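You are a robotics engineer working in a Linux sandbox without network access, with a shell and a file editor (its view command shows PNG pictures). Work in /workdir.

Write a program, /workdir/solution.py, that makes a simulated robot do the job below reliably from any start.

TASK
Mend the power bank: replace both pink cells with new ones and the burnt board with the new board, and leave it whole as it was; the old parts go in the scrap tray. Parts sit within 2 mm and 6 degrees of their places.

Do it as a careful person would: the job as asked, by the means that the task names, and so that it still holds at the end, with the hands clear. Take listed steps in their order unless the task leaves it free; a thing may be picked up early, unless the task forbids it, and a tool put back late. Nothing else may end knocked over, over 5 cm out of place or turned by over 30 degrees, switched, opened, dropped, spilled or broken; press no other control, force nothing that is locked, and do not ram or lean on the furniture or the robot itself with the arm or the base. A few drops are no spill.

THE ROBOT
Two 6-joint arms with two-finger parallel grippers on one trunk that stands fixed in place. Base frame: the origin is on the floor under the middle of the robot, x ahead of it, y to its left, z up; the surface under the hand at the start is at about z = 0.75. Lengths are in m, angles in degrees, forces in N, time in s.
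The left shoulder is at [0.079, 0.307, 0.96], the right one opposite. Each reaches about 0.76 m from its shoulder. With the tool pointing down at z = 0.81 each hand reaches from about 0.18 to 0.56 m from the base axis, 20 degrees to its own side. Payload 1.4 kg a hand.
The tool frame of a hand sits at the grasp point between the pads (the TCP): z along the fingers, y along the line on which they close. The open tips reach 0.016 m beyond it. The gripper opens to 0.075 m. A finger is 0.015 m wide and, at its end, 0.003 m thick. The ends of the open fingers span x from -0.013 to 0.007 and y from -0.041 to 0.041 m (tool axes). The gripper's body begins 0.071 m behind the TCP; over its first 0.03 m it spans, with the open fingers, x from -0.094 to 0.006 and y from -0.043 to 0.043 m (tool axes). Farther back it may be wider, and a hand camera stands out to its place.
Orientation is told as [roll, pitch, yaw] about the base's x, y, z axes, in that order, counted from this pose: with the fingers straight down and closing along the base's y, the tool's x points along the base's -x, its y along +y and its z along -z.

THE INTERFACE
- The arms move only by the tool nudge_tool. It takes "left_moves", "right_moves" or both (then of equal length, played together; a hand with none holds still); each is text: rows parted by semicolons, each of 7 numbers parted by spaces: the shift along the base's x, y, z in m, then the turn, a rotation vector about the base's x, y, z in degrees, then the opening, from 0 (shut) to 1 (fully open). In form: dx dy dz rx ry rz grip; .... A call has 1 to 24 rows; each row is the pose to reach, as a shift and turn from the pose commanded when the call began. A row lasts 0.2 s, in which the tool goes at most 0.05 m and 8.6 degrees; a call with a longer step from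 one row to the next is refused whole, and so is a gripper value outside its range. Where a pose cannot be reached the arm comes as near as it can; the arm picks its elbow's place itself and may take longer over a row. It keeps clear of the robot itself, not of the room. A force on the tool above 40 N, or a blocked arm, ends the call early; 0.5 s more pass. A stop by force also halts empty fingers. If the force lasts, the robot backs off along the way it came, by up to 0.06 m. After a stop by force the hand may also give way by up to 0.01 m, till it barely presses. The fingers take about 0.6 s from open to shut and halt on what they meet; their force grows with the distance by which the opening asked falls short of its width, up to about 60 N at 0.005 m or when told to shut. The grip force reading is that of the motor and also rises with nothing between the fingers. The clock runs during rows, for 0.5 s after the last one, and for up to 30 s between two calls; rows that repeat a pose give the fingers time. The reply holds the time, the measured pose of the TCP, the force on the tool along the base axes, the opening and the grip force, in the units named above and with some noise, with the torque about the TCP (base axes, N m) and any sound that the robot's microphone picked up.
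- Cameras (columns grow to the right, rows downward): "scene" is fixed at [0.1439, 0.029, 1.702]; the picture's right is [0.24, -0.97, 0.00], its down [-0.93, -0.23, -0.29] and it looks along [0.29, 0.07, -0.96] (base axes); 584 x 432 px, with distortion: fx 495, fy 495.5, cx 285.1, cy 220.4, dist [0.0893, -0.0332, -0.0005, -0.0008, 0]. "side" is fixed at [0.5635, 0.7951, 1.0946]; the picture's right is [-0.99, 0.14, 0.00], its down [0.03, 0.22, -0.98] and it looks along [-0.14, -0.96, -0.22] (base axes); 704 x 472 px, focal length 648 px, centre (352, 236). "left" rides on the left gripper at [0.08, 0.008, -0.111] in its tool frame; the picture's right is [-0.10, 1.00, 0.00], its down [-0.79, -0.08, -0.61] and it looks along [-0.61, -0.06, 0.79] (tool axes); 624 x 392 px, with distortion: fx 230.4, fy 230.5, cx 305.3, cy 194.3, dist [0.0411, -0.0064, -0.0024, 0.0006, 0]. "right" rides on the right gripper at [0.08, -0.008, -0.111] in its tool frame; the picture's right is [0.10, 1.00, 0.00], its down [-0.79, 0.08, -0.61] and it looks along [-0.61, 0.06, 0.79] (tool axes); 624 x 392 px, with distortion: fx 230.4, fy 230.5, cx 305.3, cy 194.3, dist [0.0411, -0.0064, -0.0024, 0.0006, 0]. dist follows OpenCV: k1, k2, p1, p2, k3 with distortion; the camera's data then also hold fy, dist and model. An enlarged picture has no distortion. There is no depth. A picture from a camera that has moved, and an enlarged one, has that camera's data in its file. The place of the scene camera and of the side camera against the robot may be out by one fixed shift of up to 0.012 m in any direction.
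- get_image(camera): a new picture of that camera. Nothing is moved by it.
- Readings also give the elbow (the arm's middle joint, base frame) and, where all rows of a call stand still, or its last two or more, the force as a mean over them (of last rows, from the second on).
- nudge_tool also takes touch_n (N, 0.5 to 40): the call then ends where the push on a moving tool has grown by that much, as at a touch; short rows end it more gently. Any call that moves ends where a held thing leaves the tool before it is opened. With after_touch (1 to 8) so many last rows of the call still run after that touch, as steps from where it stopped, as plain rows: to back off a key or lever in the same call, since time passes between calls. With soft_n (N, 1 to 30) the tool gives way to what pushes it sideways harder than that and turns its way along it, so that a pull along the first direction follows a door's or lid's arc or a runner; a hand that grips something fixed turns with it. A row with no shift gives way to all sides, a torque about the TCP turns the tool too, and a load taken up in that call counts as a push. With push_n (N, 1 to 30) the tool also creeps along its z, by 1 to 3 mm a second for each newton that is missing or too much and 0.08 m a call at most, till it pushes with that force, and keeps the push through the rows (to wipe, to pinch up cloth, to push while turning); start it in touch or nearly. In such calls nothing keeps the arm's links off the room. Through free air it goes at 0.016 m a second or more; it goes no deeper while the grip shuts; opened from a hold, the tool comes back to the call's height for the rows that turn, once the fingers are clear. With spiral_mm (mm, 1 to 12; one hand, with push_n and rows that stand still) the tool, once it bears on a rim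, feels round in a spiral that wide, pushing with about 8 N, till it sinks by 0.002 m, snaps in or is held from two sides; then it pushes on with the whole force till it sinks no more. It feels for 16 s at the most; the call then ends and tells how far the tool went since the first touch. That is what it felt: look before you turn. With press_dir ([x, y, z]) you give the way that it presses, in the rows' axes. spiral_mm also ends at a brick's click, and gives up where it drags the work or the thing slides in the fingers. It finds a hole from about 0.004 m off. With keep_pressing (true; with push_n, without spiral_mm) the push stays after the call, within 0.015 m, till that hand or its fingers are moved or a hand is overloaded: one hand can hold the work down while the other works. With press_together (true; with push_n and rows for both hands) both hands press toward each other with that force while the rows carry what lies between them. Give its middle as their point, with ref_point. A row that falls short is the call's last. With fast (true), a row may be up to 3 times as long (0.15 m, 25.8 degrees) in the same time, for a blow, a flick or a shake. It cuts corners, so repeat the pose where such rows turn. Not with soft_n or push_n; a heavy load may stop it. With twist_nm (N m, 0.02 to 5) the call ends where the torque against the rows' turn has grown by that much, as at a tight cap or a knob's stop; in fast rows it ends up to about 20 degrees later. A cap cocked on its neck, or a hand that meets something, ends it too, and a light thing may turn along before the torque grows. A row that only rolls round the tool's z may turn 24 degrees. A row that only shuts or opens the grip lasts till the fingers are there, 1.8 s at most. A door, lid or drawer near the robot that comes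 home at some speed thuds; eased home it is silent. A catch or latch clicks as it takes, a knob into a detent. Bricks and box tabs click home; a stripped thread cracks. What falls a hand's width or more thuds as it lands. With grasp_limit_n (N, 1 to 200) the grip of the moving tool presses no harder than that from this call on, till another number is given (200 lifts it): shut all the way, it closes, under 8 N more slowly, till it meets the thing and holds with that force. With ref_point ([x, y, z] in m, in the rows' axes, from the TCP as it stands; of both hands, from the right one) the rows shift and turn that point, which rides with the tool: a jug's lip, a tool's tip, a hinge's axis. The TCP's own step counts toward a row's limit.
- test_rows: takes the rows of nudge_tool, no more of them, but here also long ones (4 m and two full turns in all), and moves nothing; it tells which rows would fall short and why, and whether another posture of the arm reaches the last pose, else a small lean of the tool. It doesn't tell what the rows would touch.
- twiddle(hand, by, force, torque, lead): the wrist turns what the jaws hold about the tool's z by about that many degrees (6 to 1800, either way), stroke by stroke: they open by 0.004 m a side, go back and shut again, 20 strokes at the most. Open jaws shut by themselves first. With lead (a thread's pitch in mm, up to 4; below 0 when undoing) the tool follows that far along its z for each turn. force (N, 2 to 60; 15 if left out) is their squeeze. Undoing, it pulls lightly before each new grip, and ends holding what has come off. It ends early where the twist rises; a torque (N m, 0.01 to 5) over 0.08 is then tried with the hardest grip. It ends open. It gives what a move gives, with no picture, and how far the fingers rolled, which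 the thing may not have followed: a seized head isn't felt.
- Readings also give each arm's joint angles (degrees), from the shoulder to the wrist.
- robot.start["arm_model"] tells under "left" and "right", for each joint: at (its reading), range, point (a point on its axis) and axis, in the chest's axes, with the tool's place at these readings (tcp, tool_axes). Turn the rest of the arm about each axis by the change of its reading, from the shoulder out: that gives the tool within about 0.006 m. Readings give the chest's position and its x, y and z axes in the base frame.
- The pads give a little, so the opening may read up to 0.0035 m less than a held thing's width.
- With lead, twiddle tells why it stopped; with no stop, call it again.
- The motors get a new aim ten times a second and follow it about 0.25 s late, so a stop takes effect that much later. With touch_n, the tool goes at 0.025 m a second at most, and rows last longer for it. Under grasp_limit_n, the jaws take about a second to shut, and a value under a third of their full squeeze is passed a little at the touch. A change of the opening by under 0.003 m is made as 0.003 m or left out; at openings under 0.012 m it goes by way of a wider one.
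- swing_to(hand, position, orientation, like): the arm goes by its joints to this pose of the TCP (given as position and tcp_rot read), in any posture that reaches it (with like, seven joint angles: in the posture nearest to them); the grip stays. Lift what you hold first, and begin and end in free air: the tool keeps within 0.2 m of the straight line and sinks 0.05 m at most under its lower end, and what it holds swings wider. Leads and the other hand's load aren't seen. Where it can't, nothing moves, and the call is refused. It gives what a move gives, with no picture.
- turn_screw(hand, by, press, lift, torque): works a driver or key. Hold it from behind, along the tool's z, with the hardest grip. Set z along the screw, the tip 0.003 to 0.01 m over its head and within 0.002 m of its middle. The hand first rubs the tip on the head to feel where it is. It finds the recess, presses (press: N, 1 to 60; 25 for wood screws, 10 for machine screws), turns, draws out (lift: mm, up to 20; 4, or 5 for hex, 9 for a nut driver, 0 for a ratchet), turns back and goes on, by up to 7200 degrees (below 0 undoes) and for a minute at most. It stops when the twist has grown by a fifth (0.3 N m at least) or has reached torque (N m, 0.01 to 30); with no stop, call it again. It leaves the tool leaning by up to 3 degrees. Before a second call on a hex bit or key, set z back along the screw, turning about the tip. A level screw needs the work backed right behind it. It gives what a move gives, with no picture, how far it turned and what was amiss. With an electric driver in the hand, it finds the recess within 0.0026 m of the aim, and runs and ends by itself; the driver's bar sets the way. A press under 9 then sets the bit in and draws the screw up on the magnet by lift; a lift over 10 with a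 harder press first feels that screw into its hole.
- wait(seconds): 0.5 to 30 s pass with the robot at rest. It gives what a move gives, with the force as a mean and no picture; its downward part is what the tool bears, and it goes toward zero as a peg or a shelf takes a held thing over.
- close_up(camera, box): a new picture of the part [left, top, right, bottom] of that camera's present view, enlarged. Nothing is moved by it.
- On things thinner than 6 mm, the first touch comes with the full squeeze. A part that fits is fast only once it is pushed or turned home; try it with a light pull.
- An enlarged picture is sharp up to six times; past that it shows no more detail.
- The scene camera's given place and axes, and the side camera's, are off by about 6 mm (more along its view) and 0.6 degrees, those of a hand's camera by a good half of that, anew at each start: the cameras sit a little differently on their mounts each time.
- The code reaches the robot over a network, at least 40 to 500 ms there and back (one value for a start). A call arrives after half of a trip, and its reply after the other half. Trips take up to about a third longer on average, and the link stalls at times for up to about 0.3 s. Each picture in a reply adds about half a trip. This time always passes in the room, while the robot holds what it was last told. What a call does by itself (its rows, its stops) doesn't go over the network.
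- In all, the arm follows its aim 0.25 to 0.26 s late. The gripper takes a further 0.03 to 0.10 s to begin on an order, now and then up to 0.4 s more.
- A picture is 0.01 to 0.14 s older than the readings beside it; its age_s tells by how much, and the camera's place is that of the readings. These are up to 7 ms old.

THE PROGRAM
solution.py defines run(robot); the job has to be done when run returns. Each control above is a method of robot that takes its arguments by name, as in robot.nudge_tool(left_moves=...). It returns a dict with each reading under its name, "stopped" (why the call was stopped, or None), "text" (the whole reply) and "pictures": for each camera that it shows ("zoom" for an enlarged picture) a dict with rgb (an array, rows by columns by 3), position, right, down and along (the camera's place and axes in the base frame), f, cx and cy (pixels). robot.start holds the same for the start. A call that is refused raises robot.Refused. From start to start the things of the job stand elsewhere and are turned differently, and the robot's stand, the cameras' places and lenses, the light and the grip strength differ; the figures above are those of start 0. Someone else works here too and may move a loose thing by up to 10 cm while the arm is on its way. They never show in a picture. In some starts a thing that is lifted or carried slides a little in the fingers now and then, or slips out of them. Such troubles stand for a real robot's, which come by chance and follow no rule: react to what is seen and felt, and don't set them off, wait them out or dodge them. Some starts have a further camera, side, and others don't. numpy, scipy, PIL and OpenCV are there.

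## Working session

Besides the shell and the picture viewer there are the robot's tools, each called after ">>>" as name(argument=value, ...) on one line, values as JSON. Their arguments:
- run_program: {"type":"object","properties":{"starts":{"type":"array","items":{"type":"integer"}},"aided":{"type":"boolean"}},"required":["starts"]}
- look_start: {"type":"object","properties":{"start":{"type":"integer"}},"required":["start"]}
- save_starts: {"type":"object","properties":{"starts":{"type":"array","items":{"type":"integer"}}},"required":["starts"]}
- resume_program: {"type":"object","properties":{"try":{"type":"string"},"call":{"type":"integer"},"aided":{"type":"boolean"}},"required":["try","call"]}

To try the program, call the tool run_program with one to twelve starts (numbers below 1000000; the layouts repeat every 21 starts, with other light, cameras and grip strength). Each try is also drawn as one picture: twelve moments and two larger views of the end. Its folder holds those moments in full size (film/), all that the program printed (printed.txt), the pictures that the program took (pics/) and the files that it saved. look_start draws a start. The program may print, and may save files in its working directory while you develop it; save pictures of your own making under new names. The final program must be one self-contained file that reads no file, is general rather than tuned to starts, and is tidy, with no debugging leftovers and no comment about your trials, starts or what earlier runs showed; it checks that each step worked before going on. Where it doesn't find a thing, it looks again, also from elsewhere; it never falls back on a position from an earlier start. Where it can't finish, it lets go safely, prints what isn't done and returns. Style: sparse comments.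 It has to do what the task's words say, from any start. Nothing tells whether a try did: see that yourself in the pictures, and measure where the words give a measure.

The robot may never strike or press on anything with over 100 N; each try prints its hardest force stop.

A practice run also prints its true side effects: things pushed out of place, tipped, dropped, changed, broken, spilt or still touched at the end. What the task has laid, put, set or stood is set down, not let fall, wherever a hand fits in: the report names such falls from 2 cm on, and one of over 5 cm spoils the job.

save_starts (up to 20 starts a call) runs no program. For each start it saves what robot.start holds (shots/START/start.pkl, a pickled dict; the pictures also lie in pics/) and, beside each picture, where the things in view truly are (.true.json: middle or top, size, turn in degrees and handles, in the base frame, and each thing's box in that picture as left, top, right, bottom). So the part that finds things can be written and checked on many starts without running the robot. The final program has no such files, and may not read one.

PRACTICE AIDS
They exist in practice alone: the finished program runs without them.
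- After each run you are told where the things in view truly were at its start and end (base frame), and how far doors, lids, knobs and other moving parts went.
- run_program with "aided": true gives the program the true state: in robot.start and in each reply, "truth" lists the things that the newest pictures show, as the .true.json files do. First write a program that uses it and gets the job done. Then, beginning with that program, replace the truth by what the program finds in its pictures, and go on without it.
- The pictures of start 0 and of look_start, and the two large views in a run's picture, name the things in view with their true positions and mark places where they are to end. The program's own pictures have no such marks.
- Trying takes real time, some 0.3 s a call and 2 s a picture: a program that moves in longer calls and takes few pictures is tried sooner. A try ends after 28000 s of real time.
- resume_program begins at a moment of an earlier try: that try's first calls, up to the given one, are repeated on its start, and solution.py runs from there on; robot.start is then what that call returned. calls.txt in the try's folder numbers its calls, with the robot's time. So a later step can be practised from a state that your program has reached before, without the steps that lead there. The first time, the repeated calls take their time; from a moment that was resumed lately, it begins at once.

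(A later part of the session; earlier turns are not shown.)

```bash
cd /workdir && cat src/c_vision.py src/d_shapes.py
```

```text
# ---------------------------------------------------------------- fitting shapes to pictures

class View:
    """A picture and the pose of its camera (x right, y down, z along)."""

    def __init__(self, picture, camera=None):
        self.rgb = np.asarray(picture["rgb"]).astype(np.float32)
        self.camera = camera
        self.T = self.given = camera_pose(picture)
        self.f = np.array([picture["f"], picture.get("fy", picture["f"])], float)
        self.c = np.array([picture["cx"], picture["cy"]], float)
        self.dist = picture.get("dist")
        self.size = np.array(self.rgb.shape[1::-1])
        self.smooth = {}

    @property
    def eye(self):
        return self.T[:3, 3]

    def project(self, P):
        Q = (np.asarray(P, float) - self.eye) @ self.T[:3, :3]
        u = Q[..., :2] / np.maximum(Q[..., 2:], 1e-3)
        if self.dist is not None:
            k1, k2, p1, p2 = self.dist[:4]
            x, y = u[..., 0], u[..., 1]
            r = x * x + y * y
            s = 1 + k1 * np.minimum(r, 3) + k2 * np.minimum(r, 3) ** 2
            u = np.stack([x * s + 2 * p1 * x * y + p2 * (r + 2 * x * x),
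                          y * s + p1 * (r + 2 * y * y) + 2 * p2 * x * y], -1)
        return u * self.f + self.c

    def inside(self, u, margin=0):
        return np.all((u >= margin) & (u <= self.size - 1 - margin), axis=-1)

    def shows(self, P, margin=0):
        return self.inside(self.project(P), margin) & (unit(P - self.eye) @ self.T[:3, 2] > 0.4)

    def sample(self, u, blur=0.0):
        if blur not in self.smooth:
            self.smooth[blur] = cv2.GaussianBlur(self.rgb, (0, 0), blur) if blur else self.rgb
        grid = np.clip(u, -1, 4000).reshape(len(u), -1, 2).astype(np.float32)
        out = cv2.remap(self.smooth[blur], grid, None, cv2.INTER_LINEAR, borderMode=cv2.BORDER_REPLICATE)
        return out.reshape(u.shape[:-1] + (3,))


def camera_pose(picture):
    u, _, vt = np.linalg.svd(np.c_[picture["right"], picture["down"], picture["along"]])
    return pose(picture["position"], u @ vt)


WIDE, CLOSE = (3.5, 2.2, 1.4, 0.8, 0.6), (1.4, 0.9, 0.6)
LIGHT, DARK = (1 / 3,) * 3, (-1 / 3,) * 3


def edge(a, b, out, colour, step=2.0, weight=1.0):
    """Rows of point, tangent, outward side, colour contrast and weight along a line given in mm."""
    a, b = np.array(a, float), np.array(b, float)
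    length = norm(b - a)
    n = max(1, int(length / step))
    t = (np.arange(n)[:, None] + 0.5) / n
    t = 0.5 + (t - 0.5) * max(0.0, 1 - 1.0 / length)
    return np.c_[(a + t * (b - a)) * MM, np.tile(np.r_[unit(b - a), unit(out), colour, weight], (n, 1))]


class Facets:
    """The outline of a convex solid. A shaded one also shows creases, and no edge of a face seen edge-on."""

    def __init__(self, solid, colour, step=2.0, weight=1.0, shaded=False, skip=()):
        self.shaded, self.middle = shaded, solid.corners.mean(0)
        on = np.abs(solid.corners @ solid.planes[:, :3].T + solid.planes[:, 3]) < 0.01 * MM
        names = ["xXyYzZ"[2 * np.abs(n).argmax() + (n.sum() > 0)] if np.abs(n).max() > 0.99 else ""
                 for n in solid.planes[:, :3]]
        self.edges = []
        for pair in itertools.combinations(range(len(names)), 2):
            ends = solid.corners[on[:, pair].all(1)] / MM
            if len(ends) < 2 or any(set(word) <= {names[i] for i in pair} for word in skip):
                continue
            planes, along = solid.planes[list(pair)], unit(ends[-1] - ends[0])
            depths = [np.linalg.norm(np.cross(solid.corners[on[:, i]] - ends[0] * MM, along), axis=1).max() for i in pair]
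            line = ends[0], ends[-1], planes[:, :3].sum(0)
            self.edges.append((planes, np.array(depths), edge(*line, colour, step, weight),
                               edge(*line, LIGHT, step, -0.5 * weight)))

    def rows(self, eye, focal):
        scale = focal / np.square(eye - self.middle).sum()
        lines = []
        for planes, depths, outline, crease in self.edges:
            widths = (planes[:, :3] @ eye + planes[:, 3]) * depths * scale
            if self.shaded and any(1 < w < 4 for w in widths):
                continue
            if (widths[0] > 0) != (widths[1] > 0):
                lines.append(outline)
            elif self.shaded and widths.min() > 1:
                lines.append(crease)
        return lines


class Drum:
    """The outline of a cylinder along x; bands are (from, to, colour) in mm, rings (x, side, colour)."""

    def __init__(self, radius, bands, rings, centre=(0, 0)):
        self.radius, self.bands, self.rings, self.centre = radius, bands, rings, np.array([0.0, *centre])
        self.ends = {-1: bands[0][0], 1: bands[-1][1]}

    def rows(self, eye, focal):
        e, r = eye / MM - self.centre, self.radius
        towards, half = math.atan2(e[2], e[1]), math.acos(min(1.0, r / math.hypot(e[1], e[2])))
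        lines = []
        for a in (towards - half, towards + half):
            out = np.array([0, math.cos(a), math.sin(a)])
            for start, end, colour in self.bands:
                lines.append(edge(self.centre + r * out + (start, 0, 0), self.centre + r * out + (end, 0, 0),
                                  out, colour))
        for x, side, colour in self.rings:
            facing = x == self.ends[side] and side * (e[0] - x) > 0
            a = towards + (math.pi + np.linspace(-1, 1, 16) * (math.pi - half) * 0.9 if facing
                           else np.linspace(-1, 1, 14) * half * 0.85)
            out = np.c_[0 * a, np.cos(a), np.sin(a)]
            lines.append(np.c_[(self.centre + r * out + (x, 0, 0)) * MM, np.cross((1, 0, 0), out),
                               out * facing + (side, 0, 0), np.tile(np.r_[colour, 1.5], (len(a), 1))])
        return lines


class Marks:
    """Lines that stay where they are from any side; with facing, they count only when seen from that side."""

    def __init__(self, *lines, facing=None):
        self.lines, self.facing = list(lines), facing

    def rows(self, eye, focal):
        if self.facing is not None and unit(eye - self.lines[0][0, :3]) @ self.facing < 0.25:
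            return []
        return self.lines


def patch(points, colour, step=2.0, weight=1.0, facing=None):
    """The border of a flat convex mark, from its corners in mm."""
    P = np.array(points, float)
    lines = []
    for a, b in zip(P, np.roll(P, -1, 0)):
        out, along = a - P.mean(0), unit(b - a)
        lines.append(edge(a, b, out - (out @ along) * along, colour, step, weight))
    return Marks(*lines, facing=facing)


def oblong(x, y, z):
    return [(x[0], y[0], z), (x[1], y[0], z), (x[1], y[1], z), (x[0], y[1], z)]


class Placed:
    """A shape as a part of a larger one."""

    def __init__(self, shape, T):
        self.shape, self.T = shape, T

    def rows(self, eye, focal):
        rows = self.shape.rows(apply(inv(self.T), eye), focal).copy()
        rows[:, :9] = (rows[:, :9].reshape(-1, 3, 3) @ self.T[:3, :3].T).reshape(-1, 9)
        rows[:, :3] += self.T[:3, 3]
        return [rows]


class Shape:
    """Outlines to fit, solids that hide, and paint: (hue, x span, y span) in mm as seen from above."""

    def __init__(self, parts, solids, paint=(), bulk=None):
        self.parts, self.solids, self.paint = parts, solids, list(paint)
        self.corners = np.vstack([solid.corners for solid in solids])
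        self.low, self.high = self.corners.min(0), self.corners.max(0)
        self.bulk = [(solid.corners.min(0), solid.corners.max(0)) for solid in bulk] if bulk else [(self.low, self.high)]

    def rows(self, eye, focal):
        return np.vstack([np.zeros((0, 13))] + [r for part in self.parts for r in part.rows(eye, focal)])

    def outline(self, view, T, hidden_by=()):
        eye = apply(inv(T), view.eye)
        rows = self.rows(eye, view.f[0])
        keep = np.ones(len(rows), bool)
        for solid in self.solids:
            keep &= ~solid.hides(eye, rows[:, :3] + 0.3 * MM * rows[:, 6:9], 0.8 * MM)
        P = apply(T, rows[:, :3])
        for solid in hidden_by:
            keep &= ~solid.hides(view.eye, P)
        return rows[keep & view.inside(view.project(P), 4)]

    def at(self, T, grow=0.0):
        return [solid.at(T, grow) for solid in self.solids]

    def joined(self, others):
        """This shape with others, given as (shape, pose), fixed to it."""
        return Shape(self.parts + [Placed(*other) for other in others],
                     self.solids + [solid for shape, T in others for solid in shape.at(T)],
                     self.paint + [(hue, np.add(x, T[0, 3] / MM), np.add(y, T[1, 3] / MM))
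                                   for shape, T in others for hue, x, y in shape.paint])


def edge_normals(view, T, rows):
    P = apply(T, rows[:, :3])
    u = view.project(P)
    along = unit(view.project(P + 1e-4 * rows[:, 3:6] @ T[:3, :3].T) - u)
    n = np.c_[-along[:, 1], along[:, 0]]
    out = view.project(P + 1e-4 * rows[:, 6:9] @ T[:3, :3].T) - u
    return u, along, n * np.where((n * out).sum(1) < 0, -1, 1)[:, None]


def pixel_motion(view, T, rows):
    """How each point moves in the picture for a small shift and turn of the shape."""
    P = apply(T, rows[:, :3])
    u = view.project(P)
    D = np.stack([(view.project(P + 1e-5 * e) - u) / 1e-5 for e in np.eye(3)], -1)
    return np.concatenate([D, np.cross((P - T[:3, 3])[:, None], D)], -1)


def contrast(inner, outer, rows):
    """Relative step in the wanted colour from outside to inside; weight below 0 takes either sign."""
    shape = (len(rows),) + (1,) * (inner.ndim - 2)
    step = ((inner - outer) * rows[:, 9:12].reshape(shape + (3,))).sum(-1)
    step = np.where(rows[:, 12].reshape(shape) < 0, np.abs(step), step)
    return step, step / ((inner + outer).mean(-1) / 2 + 25)


def search(view, shape, T, hidden_by, reach, swing, count):
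    """The few level shifts and turns of the shape at which its outline matches best."""
    rows = shape.outline(view, T, hidden_by)
    if len(rows) < 8:
        return [T]
    rows = rows[np.linspace(0, len(rows) - 1, min(len(rows), 170)).astype(int)]
    centre = apply(T, rows[:, :3]).mean(0)
    u, _, n = edge_normals(view, T, rows)
    J = pixel_motion(view, T, rows)
    pivot = lever(T[:3, 3] - centre)
    scale = view.f[0] / norm(centre - view.eye)
    step = max(1.2 / scale, 0.45 * MM, reach / 10)
    arm = max(np.linalg.norm(apply(T, rows[:, :3]) - centre, axis=1).max(), 0.01)
    shifts = np.arange(-round(reach / step), round(reach / step) + 1) * step
    half = min(9, round(swing * DEG * arm / step / 1.3))
    turns = np.linspace(-swing, swing, 2 * half + 1) * DEG if half else np.zeros(1)
    grid = np.array([(x, y, 0, 0, 0, a) for x in shifts for y in shifts for a in turns]) @ pivot.T
    at = u[:, None] + (J @ grid.T).transpose(0, 2, 1)
    width = round(max(1.2, 0.7 * step * scale), 1)
    _, c = contrast(view.sample(at - width * n[:, None], width * 0.7),
                    view.sample(at + width * n[:, None], width * 0.7), rows)
    score = (np.abs(rows[:, 12]) @ (c / (np.abs(c) + 0.25))).reshape(len(shifts), len(shifts), -1)
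    peaks = np.flatnonzero(score == ndimage.maximum_filter(score, 3))
    return [nudged(T, grid[i]) for i in peaks[np.argsort(-score.ravel()[peaks])[:count]]]


def find_edges(view, T, rows, reach):
    """For each outline point: its normal, the pixel where the edge is, and how clear it is."""
    u, along, n = edge_normals(view, T, rows)
    s = np.arange(-reach - 2, reach + 2.1, 0.5)
    t = np.linspace(-2, 2, 5)
    at = u[:, None, None] + s[None, :, None, None] * n[:, None, None] + t[None, None, :, None] * along[:, None, None]
    profile = view.sample(at, 0.7).mean(2)
    step, c = contrast(profile[:, :-4], profile[:, 4:], rows)
    s = s[2:-2]
    peak = np.zeros_like(step, bool)
    peak[:, 1:-1] = (step[:, 1:-1] >= step[:, :-2]) & (step[:, 1:-1] > step[:, 2:]) & (step[:, 1:-1] > 0)
    merit = np.where(peak, np.sqrt(np.abs(c)) * np.exp(-0.5 * (s / reach) ** 2), 0)
    k = np.clip(merit.argmax(1), 1, len(s) - 2)
    i = np.arange(len(rows))
    a, b, d = step[i, k - 1], step[i, k], step[i, k + 1]
    offset = s[k] + 0.5 * np.clip((a - d) / np.minimum(2 * (a - 2 * b + d), -1e-6), -0.5, 0.5)
    clear = np.where(merit[i, k] > 0, np.clip((c[i, k] - 0.025) / 0.12, 0, 1), 0)
    return n, u + offset[:, None] * n, clear


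class Fit:
    def __init__(self, T, info=None, share=0.0, count=0, merit=-1.0):
        self.T, self.share, self.count, self.merit = T, share, count, merit
        self.info = np.zeros((6, 6)) if info is None else info


def spread(shift, height, tilt, yaw):
    """Information matrix of a pose known within these mm and degrees."""
    return np.diag(sigmas(shift, height, tilt, yaw) ** -2)


def refine(view, shape, T, anchor, prior, hidden_by, rounds):
    """Draw the outline onto the nearest edges, looking for them within so many mm in each round."""
    scale = view.f[0] * MM / norm(T[:3, 3] - view.eye)
    for i, reach in enumerate(rounds):
        if i < 2:
            rows = shape.outline(view, T, hidden_by)
        if len(rows) < 8:
            return Fit(T)
        width = max(2.5, round(reach * scale))
        n, found, clear = find_edges(view, T, rows, width)
        J = np.einsum("ni,nij->nj", n, pixel_motion(view, T, rows))
        weight = np.abs(rows[:, 12])
        miss = (n * (found - view.project(apply(T, rows[:, :3])))).sum(1)
        step, pull = np.zeros(6), prior @ gap(anchor, T)
        for tolerance in width * np.array([0.9, 0.6, 0.45, 0.4]):
            w = clear * weight / (0.8 + 0.1 * width) ** 2 / (1 + ((miss - J @ step) / tolerance) ** 2) ** 2
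            info = (J * w[:, None]).T @ J
            step = np.linalg.solve(info + prior, J.T @ (w * miss) + pull)
        T, miss = nudged(T, step), np.abs(miss - J @ step) / max(1.3, 0.4 * scale)
    good = (miss < 1) & (clear > 0.3)
    merit = (weight * clear / (1 + miss ** 4)).sum() / (weight.sum() + 10)
    return Fit(T, info, float(weight[good].sum() / weight.sum()), int(good.sum()), float(merit))


def fit(view, shape, T, prior, hidden_by=(), reach=3 * MM, swing=3.0):
    """The pose near T at which a shape best matches the edges in the picture."""
    def best(start, reach, swing, rounds):
        starts = search(view, shape, start, hidden_by, reach, swing, 4)
        return max((refine(view, shape, S, T, prior, hidden_by, rounds) for S in starts), key=lambda f: f.merit)

    if reach <= 4 * MM:
        return best(T, reach, swing, CLOSE)
    rough = best(T, reach, swing, WIDE)
    return max(rough, best(rough.T, 3 * MM, min(swing, 3.0), CLOSE), key=lambda f: f.merit)


# ---------------------------------------------------------------- what the things look like (mm)

TABLE = 0.75
PINK, RED, GREEN = (0.8, -0.3, 0.0), (1.0, -0.5, -0.5), (-0.6, 1.0, -0.4)
YELLOW, BLUE, BROWN = (0.3, 0.7, -1.0), (-1.0, 0.0, 1.0), (0.9, 0.3, -0.8)


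def both(make):
    return [make(1), make(-1)]


def span(a, b, side):
    return tuple(sorted((a * side, b * side)))


@functools.lru_cache(None)
def finger_shape(width):
    front = np.array([(4.1, 2.67, 16), (4.57, 7.57, -12.1), (4.96, 18.95, -40)])
    back = np.array([(-6.1, 0, 16), (-19.1, 0, 1.6), (-31.2, 0, -18)])
    lines, solids = [], []
    for s in (1, -1):
        def put(P):
            return (np.asarray(P, float) + (0, width / 2, 0)) * (1, s, 1)
        for i in (0, 1):
            lines.append(edge(*put(front[i:i + 2]), (0, s, 0), DARK, 1.5))
            if width > 40:
                lines.append(edge(*put(back[i:i + 2]), (0, -s, 0), DARK, 1.5, 0.5))
        lines.append(edge(*put([(4.1, 0, 16), (4.1, 1.6, 16)]), (0.7, 0, 0.7), DARK, 0.4, 2))
        for ends in (((16, -6, 2.7), (-12, -34, 7.6)), ((-12, -34, 7.6), (-62, -96, 27))):
            solids.append(Solid(put([(x, y, z) for z, rear, thick in ends for x in (5, rear) for y in (0, thick)]) * MM))
    solids.append(block((-96, 12), (-50, 50), (-200, -68)))
    return Shape([Marks(*lines)], solids)


def cell_shape(colour, band, hue):
    drum = Drum(9, [(-31.7, 23.6, colour), (23.6, 31, RED)], [(-31.7, -1, colour), (23.6, 1, band), (31, 1, RED)])
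    return Shape([drum], [rod((-31.7, 31), 8.8)], [(hue, (-31, 23), (-8, 8)), ("red", (24, 32), (-8, 8))])


def board_shape(card, hue):
    plate = block((-10.5, 10.5), (-22.5, 22.5), (0, 1.8))
    shells = both(lambda s: block((-10.7, 2.6), span(8.4, 21.2, s), (1.8, 7.8)))
    parts = [Facets(plate, card, 1.5)] + [Facets(solid, LIGHT, 1.5, skip=("z", "x")) for solid in shells]
    parts += both(lambda s: patch([(-10.7, y * s, z) for y, z in ((8.9, 2.2), (20.7, 2.2), (20.7, 6.9), (8.9, 6.9))], DARK, 1.5))
    chips = [block((3, 10), (-3.5, 3.5), (1.6, 6)), block((-11, -5), (-4, 4), (1.6, 4.5))]
    paint = [(hue, (3, 10.5), (-22, 22)), (hue, (-5, 3), (-8, 8))] + both(lambda s: ("pale", (-10, 2), span(9, 21, s)))
    return Shape(parts, [plate] + chips + shells, paint)


def case_shape():
    profile = np.array([(32.7, 2), (36.5, 2), (36.5, 17.7), (34.1, 17.7), (32.7, 15.5)])
    parts = [patch(oblong((42.6, 60.2), (-21.6, 21.6), 26.5), LIGHT, 2.0, -0.5),
             patch([(-64.7, y, z) for y, z in ((-28.5, 0), (28.5, 0), (28.5, 8), (-28.5, 8))], DARK, 1.5, facing=(-1, 0, 0))]
    parts += both(lambda s: patch([(x, 28.5 * s, z) for x, z in ((-64.7, 0), (38, 0), (38, 8), (-64.7, 8))], DARK, 3.0, 0.7,
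                                  facing=(0, s, 0)))
    solids = [block((-64.5, -62.5), (-28, 28), (0, 8)), block((-64.5, 38), (-28, 28), (0, 2)),
              prism([(38, 0), (66, 0), (66, 24), (63, 26.4), (41, 26.4), (38, 24)], (-28.5, 28.5))]
    for y in (16, -16):
        plus, minus = (prism(profile * (s, 1), (y - 6, y + 6)) for s in (1, -1))
        solids += [plus, minus, block((-64.5, 38), span(26.4, 28.3, y / 16), (0, 8))]
        parts += [Facets(plus, RED, 1.2, skip=("z",)), Facets(prism(profile[2:] * (-1, 1), (y - 6, y + 6)), LIGHT, 0.7),
                  patch(oblong((-22.5, -17.9), (y + 1, y + 4.6), 3.2), LIGHT, 1.0),
                  patch(oblong((20.6, 22.6), (y - 4.5, y + 4.5), 3.2), RED, 1.0)]
    return Shape(parts, solids, [("dark", (39, 66), (-28, 28))])


def clip_shape():
    plate, stem = block((-6.7, 6.7), (-25.1, 25.1), (12.4, 13.9)), block((-6.8, 6.8), (-5.3, 5.3), (0, 12.4))
    lips = both(lambda s: block((-6.7, 6.7), span(23.8, 25.1, s), (9.4, 12.4)))
    return Shape([Facets(plate, YELLOW, 1.5)] + [Facets(solid, YELLOW, 1.5, skip=("Z",)) for solid in [stem] + lips],
                 [plate, stem] + lips, [("yellow", (-6.7, 6.7), (-25, 25))])


def lid_shape():
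    body = block((-51.7, 51.7), (-28.7, 28.7), (0, 17.6))
    return Shape([Facets(body, LIGHT, shaded=True, skip=("xz", "Xz")),
                  patch([(38, -8.2, 17.6), (38, 8.2, 17.6), (48, 0, 17.6)], DARK, 1.5)],
                 [body], [("white", (-51, 51), (-28, 28))])


def tray_shape():
    walls = (both(lambda s: block(span(45.5, 50, s), (-62.5, 62.5), (0, 30)))
             + both(lambda s: block((-50, 50), span(58, 62.5, s), (0, 30))))
    body = block((-50, 50), (-62.5, 62.5), (0, 30))
    return Shape([Facets(body, RED, 3.0, skip=("xy", "xY", "Xy", "XY"))], walls, [("red", (-50, 50), (-62, 62))], walls)


CASE, CLIP, LID, TRAY = case_shape(), clip_shape(), lid_shape(), tray_shape()
OLD_CELL, NEW_CELL = cell_shape(PINK, (0, 0.3, 0.7), "pink"), cell_shape(GREEN, (-0.7, 0.7, 0), "green")
OLD_BOARD, NEW_BOARD = board_shape(BROWN, "brown"), board_shape(BLUE, "blue")
SEATS = {"lid": pose((-0.0139, 0, 0.0087)), "clip": pose((0, 0, 0.0098)), "board": pose((-0.0504, 0, 0.0087)),
         "left cell": pose((0.0002, 0.016, 0.0129)), "right cell": pose((0.0002, -0.016, 0.0129))}
```

```bash
cd /workdir && cat src/e_colour.py src/f_sight.py
```

```text
# ---------------------------------------------------------------- spotting things by their colours

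HUES = {
    "green": lambda r, b, light: ramp(np.minimum(-r, -b), 0.1, 0.35),
    "red": lambda r, b, light: ramp(np.minimum(r, r - b), 0.35, 0.7),
    "pink": lambda r, b, light: ramp(np.minimum(r, r + b + 0.08), 0.1, 0.22) * ramp(light, -0.2, 0.15) * ramp(r, 0.8, 0.6),
    "yellow": lambda r, b, light: ramp(-b - r, 0.25, 0.55) * ramp(r, -0.2, 0.0),
    "blue": lambda r, b, light: ramp(b - r, 0.05, 0.5) * ramp(b, -0.05, 0.15),
    "brown": lambda r, b, light: ramp(-b, 0.17, 0.35) * ramp(r, -0.1, 0.05) * ramp(light, 0.6, 0.3),
    "white": lambda r, b, light: ramp(light, 0.3, 0.6) * ramp(np.hypot(r - 0.06, b + 0.12), 0.25, 0.15),
    "pale": lambda r, b, light: ramp(light, 0.05, 0.45),
    "dark": lambda r, b, light: ramp(-light, 0.1, 0.4),
}


def tones(rgb):
    """Redness, blueness and lightness, on log scales."""
    r, g, b = np.moveaxis(np.log(rgb + 6), -1, 0)
    return np.stack([r - g, b - g, (r + g + b) / 3], -1)


def usual_tone(samples):
    """The commonest tone among the darker samples: that of the bench mat."""
    dim = samples[samples[:, 2] <= np.percentile(samples[:, 2], 75)]
    dim = dim[::1 + len(dim) // 1500]
    near = np.linalg.norm(dim[:, None, :2] - dim[:, :2], axis=-1) < 0.035
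    return np.median(dim[near[near.sum(1).argmax()]], 0)


def hue_at(view, hue, P):
    """How much of a hue a view shows at a grid of points."""
    tone = tones(view.sample(view.project(P), 0.6)) - view.mat
    return (HUES[hue](*np.moveaxis(tone, -1, 0)) * view.shows(P)).astype(np.float32)


def grid(x, y, z, step):
    X, Y = np.meshgrid(np.arange(*x, step), np.arange(*y, step), indexing="ij")
    return np.stack([X, Y, np.full_like(X, z)], -1)


def stencil(paint, yaw, step, alone):
    """Weights that favour a hue on these patches and, with alone, its absence round them."""
    half = math.ceil((max(math.hypot(np.abs(x).max(), np.abs(y).max()) for _, x, y in paint) + 7) * MM / step)
    P = grid(*[(-half * step, (half + 0.5) * step)] * 2, 0.0, step) @ turn(2, yaw)[:3, :3] / MM
    out = np.min([np.maximum(np.abs(P[..., 0] - np.mean(x)) - np.ptp(x) / 2, np.abs(P[..., 1] - np.mean(y)) - np.ptp(y) / 2)
                  for _, x, y in paint], axis=0)
    inner, ring = ramp(out, 1, -1), ramp(np.abs(out - 4.5), 3.5, 2)
    return (inner / inner.sum() - alone * ring / ring.sum()).astype(np.float32)


def hue_shares(shape):
    areas = {}
    for hue, x, y in shape.paint:
        areas[hue] = areas.get(hue, 0) + np.ptp(x) * np.ptp(y)
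    return {hue: area ** 0.5 / sum(a ** 0.5 for a in areas.values()) for hue, area in areas.items()}


def candidates(view, shape, z, window, count=14):
    """The level poses in a window of the bench at which a view shows a shape's colours best."""
    step = 2 * MM if norm(shape.high - shape.low) < 0.09 else 3 * MM
    P = grid(*window, z + 0.8 * shape.high[2], step)
    yaws = np.arange(0, 360, 10)
    score = np.ones((len(yaws),) + P.shape[:2], np.float32)
    shares = hue_shares(shape)
    for hue, share in shares.items():
        image, paint = hue_at(view, hue, P), [p for p in shape.paint if p[0] == hue]
        main = hue == max(shares, key=shares.get)
        for i, yaw in enumerate(yaws):
            match = cv2.filter2D(image, -1, stencil(paint, yaw, step, main), borderType=cv2.BORDER_CONSTANT)
            score[i] *= (np.maximum(match, 0) + (0 if main else 0.1)) ** share
    tops = np.argwhere((score == ndimage.maximum_filter(score, (9, 9, 9), mode=("wrap", "nearest", "nearest"))) & (score > 0.22))
    tops = tops[np.argsort(-score[tuple(tops.T)])[:count]]
    return [flat(*P[i, j, :2], z, yaws[k]) for k, i, j in tops]


def painted(view, shape, T):
    """How well a view bears out a shape's paint at T."""
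    total = 0.0
    for hue, share in hue_shares(shape).items():
        P = np.vstack([grid(np.multiply(x, MM), np.multiply(y, MM), 0.7 * shape.high[2], 1.5 * MM).reshape(-1, 3)
                       for name, x, y in shape.paint if name == hue])
        total += share * hue_at(view, hue, apply(T, P)[None]).mean()
    return total


def bottle_votes(view, ground):
    """For each place on the bench: how much a bottle's label, blue over green, shows above it."""
    towards = np.arctan2(*np.moveaxis((view.eye - ground)[..., 1::-1], -1, 0))
    votes = 0
    for a in np.linspace(-0.9, 0.9, 7):
        P = ground + 0.04 * np.stack([np.cos(towards + a), np.sin(towards + a), 0 * towards], -1)
        votes += np.minimum(hue_at(view, "blue", P + 0.193 * UP), hue_at(view, "green", P + 0.168 * UP)) / 7
    return votes


# ---------------------------------------------------------------- keeping track of things

def innovation(found, T, prior, noise):
    """What the picture alone says of the step from T to the fitted pose, and how far that can be trusted."""
    covariance = np.linalg.inv(found.info + spread(500, 500, 500, 500))
    miss = covariance @ (found.info + prior) @ gap(found.T, T)
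    return miss, covariance * max(1, found.count / 15) + np.diag(noise ** 2)


class Thing:
    """Something on the bench: loose, in a hand, or riding on a base (seated in the case, or in the tray)."""

    def __init__(self, name, kind, shape):
        self.name, self.kind, self.shape = name, kind, shape
        self.rest = TABLE + {"cell": 9 * MM, "board": 6 * MM}.get(kind, 0)
        self.lost, self.width = True, 0.0
        self.base = self.offset = self.seat = self.arm = self.before_camera = self.as_taken = None

    @property
    def in_hand(self):
        return self.arm.mount @ self.before_camera

    def freed(self):
        if self.arm:
            self.arm.load = None
        self.base = self.seat = self.arm = None
        self.lost = False

    def taken(self, arm, in_hand):
        self.freed()
        self.arm, arm.load, self.width = arm, self, arm.width
        self.before_camera = self.as_taken = inv(arm.mount) @ in_hand

    def rides(self, base, offset, seat=None):
        self.freed()
        self.base, self.offset, self.seat = base, offset, seat


class Sight:
    def __init__(self, robot):
        self.link, self.estimate = Link(robot), Estimate()
        self.arms = {hand: Arm(self.link, self.estimate, hand) for hand in HANDS}
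        self.case = Thing("power bank", "case", CASE)
        self.things = []
        self.lenses = {}
        for camera in ("scene",) + HANDS:
            picture = (robot.start.get("pictures") or {}).get(camera)
            if picture is None:
                picture = self.link.call("get_image", camera=camera)["pictures"][camera]
            lens = View(picture)
            if camera in HANDS:
                lens.T = inv(self.arms[camera].reading) @ lens.T
            self.lenses[camera] = lens
        self.estimate.set("scene", self.lenses["scene"].T, sigmas(7, 10, 0.7, 0.7))

    def where(self, thing):
        if thing.arm:
            return thing.arm.T @ thing.in_hand
        if thing.base:
            return self.where(thing.base) @ thing.offset
        return self.estimate.value[thing]

    def note(self, thing, T, sigma):
        """The thing now lies loose at about T."""
        thing.freed()
        self.estimate.set(thing, T, sigma)
        if thing not in self.things:
            self.things.append(thing)

    def shape_of(self, thing):
        if thing is not self.case:
            return thing.shape
        seated = [t for t in self.things if t.seat]
        shown = [t for t in seated if t.seat == "lid"] or seated
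        return CASE.joined([(t.shape, SEATS[t.seat]) for t in shown])

    def placed(self, camera, given):
        """The true pose of a camera, from the one that its picture gives."""
        if camera == "scene":
            return self.estimate.value["scene"] @ inv(self.lenses["scene"].T) @ given
        arm = self.arms[camera]
        return arm.T @ self.estimate.value[camera, "mount"] @ inv(arm.reading) @ given

    def lens(self, camera, tool=None):
        """The view of a camera as it stands, or with its hand at the pose tool; it holds no new picture."""
        view = copy.copy(self.lenses[camera])
        if camera == "scene":
            view.T = self.estimate.value["scene"]
        else:
            view.T = (self.arms[camera].T if tool is None else tool) @ self.estimate.value[camera, "mount"] @ view.T
        return view

    def snap(self, camera, points=None, margin=0.01):
        """A new picture from a camera at rest, enlarged to the given points."""
        def take():
            if points is None:
                return View(self.link.call("get_image", camera=camera)["pictures"][camera], camera)
            return View(self.link.call("close_up", camera=camera, box=self.frame(camera, points, margin))["pictures"]["zoom"], camera)

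        view = take()
        arm, lens = self.arms.get(camera), self.lenses[camera]
        if arm and norm(apply(arm.reading, lens.eye) - view.eye) > 0.9 * MM:
            arm.rest()
            view = take()
            lens.T = inv(arm.reading) @ view.T
        view.T = self.placed(camera, view.given)
        return view

    def frame(self, camera, points, margin):
        lens = self.lens(camera)
        u = lens.project(points)
        scale = lens.f[0] / norm(np.mean(points, 0) - lens.eye)
        low, high = np.maximum(u.min(0) - margin * scale, 0), np.minimum(u.max(0) + margin * scale, lens.size)
        half = lens.size * np.clip(((high - low) / lens.size).max(), max(1 / 6, 0.18 * MM * scale), 1) / 2
        middle = np.clip((low + high) / 2, half, lens.size - half)
        return [int(v) for v in np.r_[middle - half, middle + half]]

    def blockers(self, thing, T):
        solids = []
        for arm in self.arms.values():
            solids += finger_shape(round(arm.width)).at(arm.T, 1.0 * MM)
        for other in self.things:
            if other is not thing and not other.lost and not (other.seat and thing is self.case):
                there = self.where(other)
                if norm(there[:3, 3] - T[:3, 3]) < 0.16:
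                    solids += other.shape.at(there, 0.8 * MM if other.arm else 0.0)
        return solids

    def errors(self, camera, thing):
        """How the filter's unknowns move a thing against the camera."""
        p = self.where(thing)[:3, 3]
        if camera == "scene":
            return {thing: np.eye(6), "scene": -lever(p - self.estimate.value["scene"][:3, 3])}
        arm = self.arms[camera]
        T = arm.T
        A = lever(p - T[:3, 3])
        joints = -A @ jacobian(camera, arm.q) * DEG
        return {thing: np.eye(6), (camera, "zero"): joints, (camera, "play"): joints,
                (camera, "mount"): -A @ np.kron(np.eye(2), T[:3, :3])}

    def doubt(self, camera, thing):
        return math.sqrt(self.estimate.doubt(self.errors(camera, thing))[:3, :3].trace())

    def measure(self, view, thing, stray=0.2):
        """Fit a loose thing, which may have strayed by so many mm, and tell the filter; True if it was seen."""
        T = self.where(thing)
        self.estimate.fade(thing, np.ones(6), sigmas(stray, 0, 0, stray * 0.7))
        shape, hidden = self.shape_of(thing), self.blockers(thing, T)
        best = None
        for extra in (1.0, 6.0):
            doubt = 2 * self.estimate.doubt(self.errors(view.camera, thing)) + np.diag(sigmas(extra, 1, 0.4, extra) ** 2)
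            prior = np.linalg.inv(doubt)
            found = fit(view, shape, T, prior, hidden, reach=min(0.035, 1.7 * math.sqrt(doubt[:3, :3].trace()) + MM),
                        swing=min(15.0, 2 * math.sqrt(doubt[5, 5]) / DEG + 1))
            if found.count >= 25 and found.merit >= (best[0].merit + 0.08 if best else 0.5):
                best = found, prior
                if found.merit >= 0.62:
                    break
        if best:
            self.learn(view, thing, *best)
        return best is not None

    def learn(self, view, thing, found, prior):
        T = self.where(thing)
        parts = self.errors(view.camera, thing)
        far = norm(T[:3, 3] - view.eye)
        miss, noise = innovation(found, T, prior, sigmas(0.1 + 0.6 * far, 0.15 + 1.5 * far, 0.4, 0.1))
        if miss @ np.linalg.solve(self.estimate.doubt(parts) + noise, miss) > 14:
            level = np.clip(gap(found.T, T), -0.05, 0.3)
            self.estimate.fade(thing, np.ones(6), sigmas(norm(level[:3]) / MM, 0, 0, abs(level[5]) / DEG + 0.3))
        self.estimate.update(parts, miss, noise)
        view.T = self.placed(view.camera, view.given)

    def look(self, camera, thing, stray=0.2):
        """Measure a thing, and what the camera's hand holds, in a new picture."""
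        T = self.where(thing)
        points = apply(T, self.shape_of(thing).corners)
        load = self.arms[camera].load if camera in HANDS else None
        if load and norm(self.where(load)[:3, 3] - T[:3, 3]) < 0.08:
            points = np.vstack([points, apply(self.where(load), load.shape.corners)])
        else:
            load = None
        view = self.snap(camera, points, 0.006 + 2 * self.doubt(camera, thing) + 2 * stray * MM)
        if load:
            self.measure_held(view, load)
        return self.measure(view, thing, stray)

    def measure_held(self, view, thing):
        """Fit a thing between the fingers, where it may have slid; True if it was seen there."""
        tool = thing.arm.T
        T = tool @ thing.arm.mount @ thing.as_taken
        axes = np.kron(np.eye(2), tool[:3, :3])
        firm, slid = (axes @ np.diag(np.r_[np.array([slide, 0.8, slide]) * MM, np.array([1.5, pitch, 1.5]) * DEG] ** 2) @ axes.T
                      for slide, pitch in ((1.2, 0.8), (5.0, 8.0)))
        hidden = self.blockers(thing, T)
        for doubt, reach in ((3 * firm, 3.5 * MM), (slid, 12 * MM)):
            prior = np.linalg.inv(doubt)
            found = fit(view, thing.shape, T, prior, hidden, reach=reach, swing=2)
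            if found.merit >= 0.55 and found.count >= 20:
                break
        else:
            return False
        miss, noise = innovation(found, T, prior, sigmas(0.15, 0.15, 0.4, 0.2))
        doubt = firm if miss @ np.linalg.solve(firm + noise, miss) < 14 else slid
        thing.before_camera = inv(tool @ thing.arm.mount) @ nudged(T, doubt @ np.linalg.solve(doubt + noise, miss))
        if doubt is slid:
            thing.as_taken = thing.before_camera
        return True

    def see_fingers(self, arm):
        """Find how the hand's camera sits, from the outline of the fingers."""
        key = arm.hand, "mount"
        shape = finger_shape(round(arm.width, 1))
        view = self.snap(arm.hand, apply(arm.T, [(0.004, y, z) for y in (-0.05, 0.05) for z in (0.016, -0.03)]))
        view.T = inv(arm.T) @ view.T
        doubt = self.estimate.doubt({key: np.eye(6)})
        prior = np.linalg.inv(doubt + np.diag(sigmas(0.3, 0.3, 0.1, 0.1) ** 2))
        outline = Shape(shape.parts, shape.solids[-1:])
        found = fit(view, outline, np.eye(4), prior, reach=2.5 * math.sqrt(doubt[1, 1]) + 2 * MM, swing=0)
        if found.share < 0.6:
            return False
        self.estimate.update({key: -np.eye(6)}, *innovation(found, np.eye(4), prior, sigmas(0.2, 0.2, 0.3, 0.3)))
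        return True

    def overview(self, camera):
        """A whole picture, with the tone that the mat has in it."""
        view = self.snap(camera)
        P = grid((0.22, 0.7), (-0.32, 0.36), TABLE, 6 * MM).reshape(-1, 3)
        keep = view.shows(P)
        for arm in self.arms.values():
            for solid in finger_shape(round(arm.width)).at(arm.T, 3 * MM):
                keep &= ~solid.hides(view.eye, P)
        view.mat = usual_tone(tones(view.sample(view.project(P[keep] if keep.sum() > 50 else P)[None], 1.0))[0])
        return view

    def spot(self, view, thing, window):
        """Search a window of an overview for a thing and make sure of it close up; True if it was found."""
        shape = self.shape_of(thing)
        twins = [self.where(t) for t in self.things if t.shape is thing.shape and t is not thing and not t.lost]

        def fresh(T):
            return all(norm((T - twin)[:2, 3]) > 0.014 for twin in twins)

        height, tilt = {"cell": (3, 5), "board": (6, 2), "clip": (2, 2), "lid": (1.5, 1)}.get(thing.kind, (0.3, 0.2))
        prior = spread(10, height + 4, tilt + (1 if view.camera == "scene" else 3), 10)
        starts = list(filter(fresh, candidates(view, shape, thing.rest, window)))
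        for _ in range(3):
            if not starts:
                break
            lead = starts[0]
            group = [T for T in starts if norm((T - lead)[:2, 3]) < 0.025][:2] + [lead @ turn(2, 180)]
            starts = [T for T in starts if norm((T - lead)[:2, 3]) >= 0.025]
            zoom = self.snap(view.camera, apply(lead, shape.corners), 0.02)
            zoom.mat = view.mat
            found, T = max(((fit(zoom, shape, T, prior, self.blockers(thing, T), 9 * MM, 10), T) for T in group),
                           key=lambda pair: pair[0].merit + 0.4 * painted(zoom, shape, pair[0].T))
            if found.merit >= 0.5 and found.count >= 25 and fresh(found.T) and painted(zoom, shape, found.T) > 0.55:
                self.note(thing, T, sigmas(40, height, tilt, 15))
                self.learn(zoom, thing, found, prior)
                view.T = self.placed(view.camera, view.given)
                return True
        return False
```

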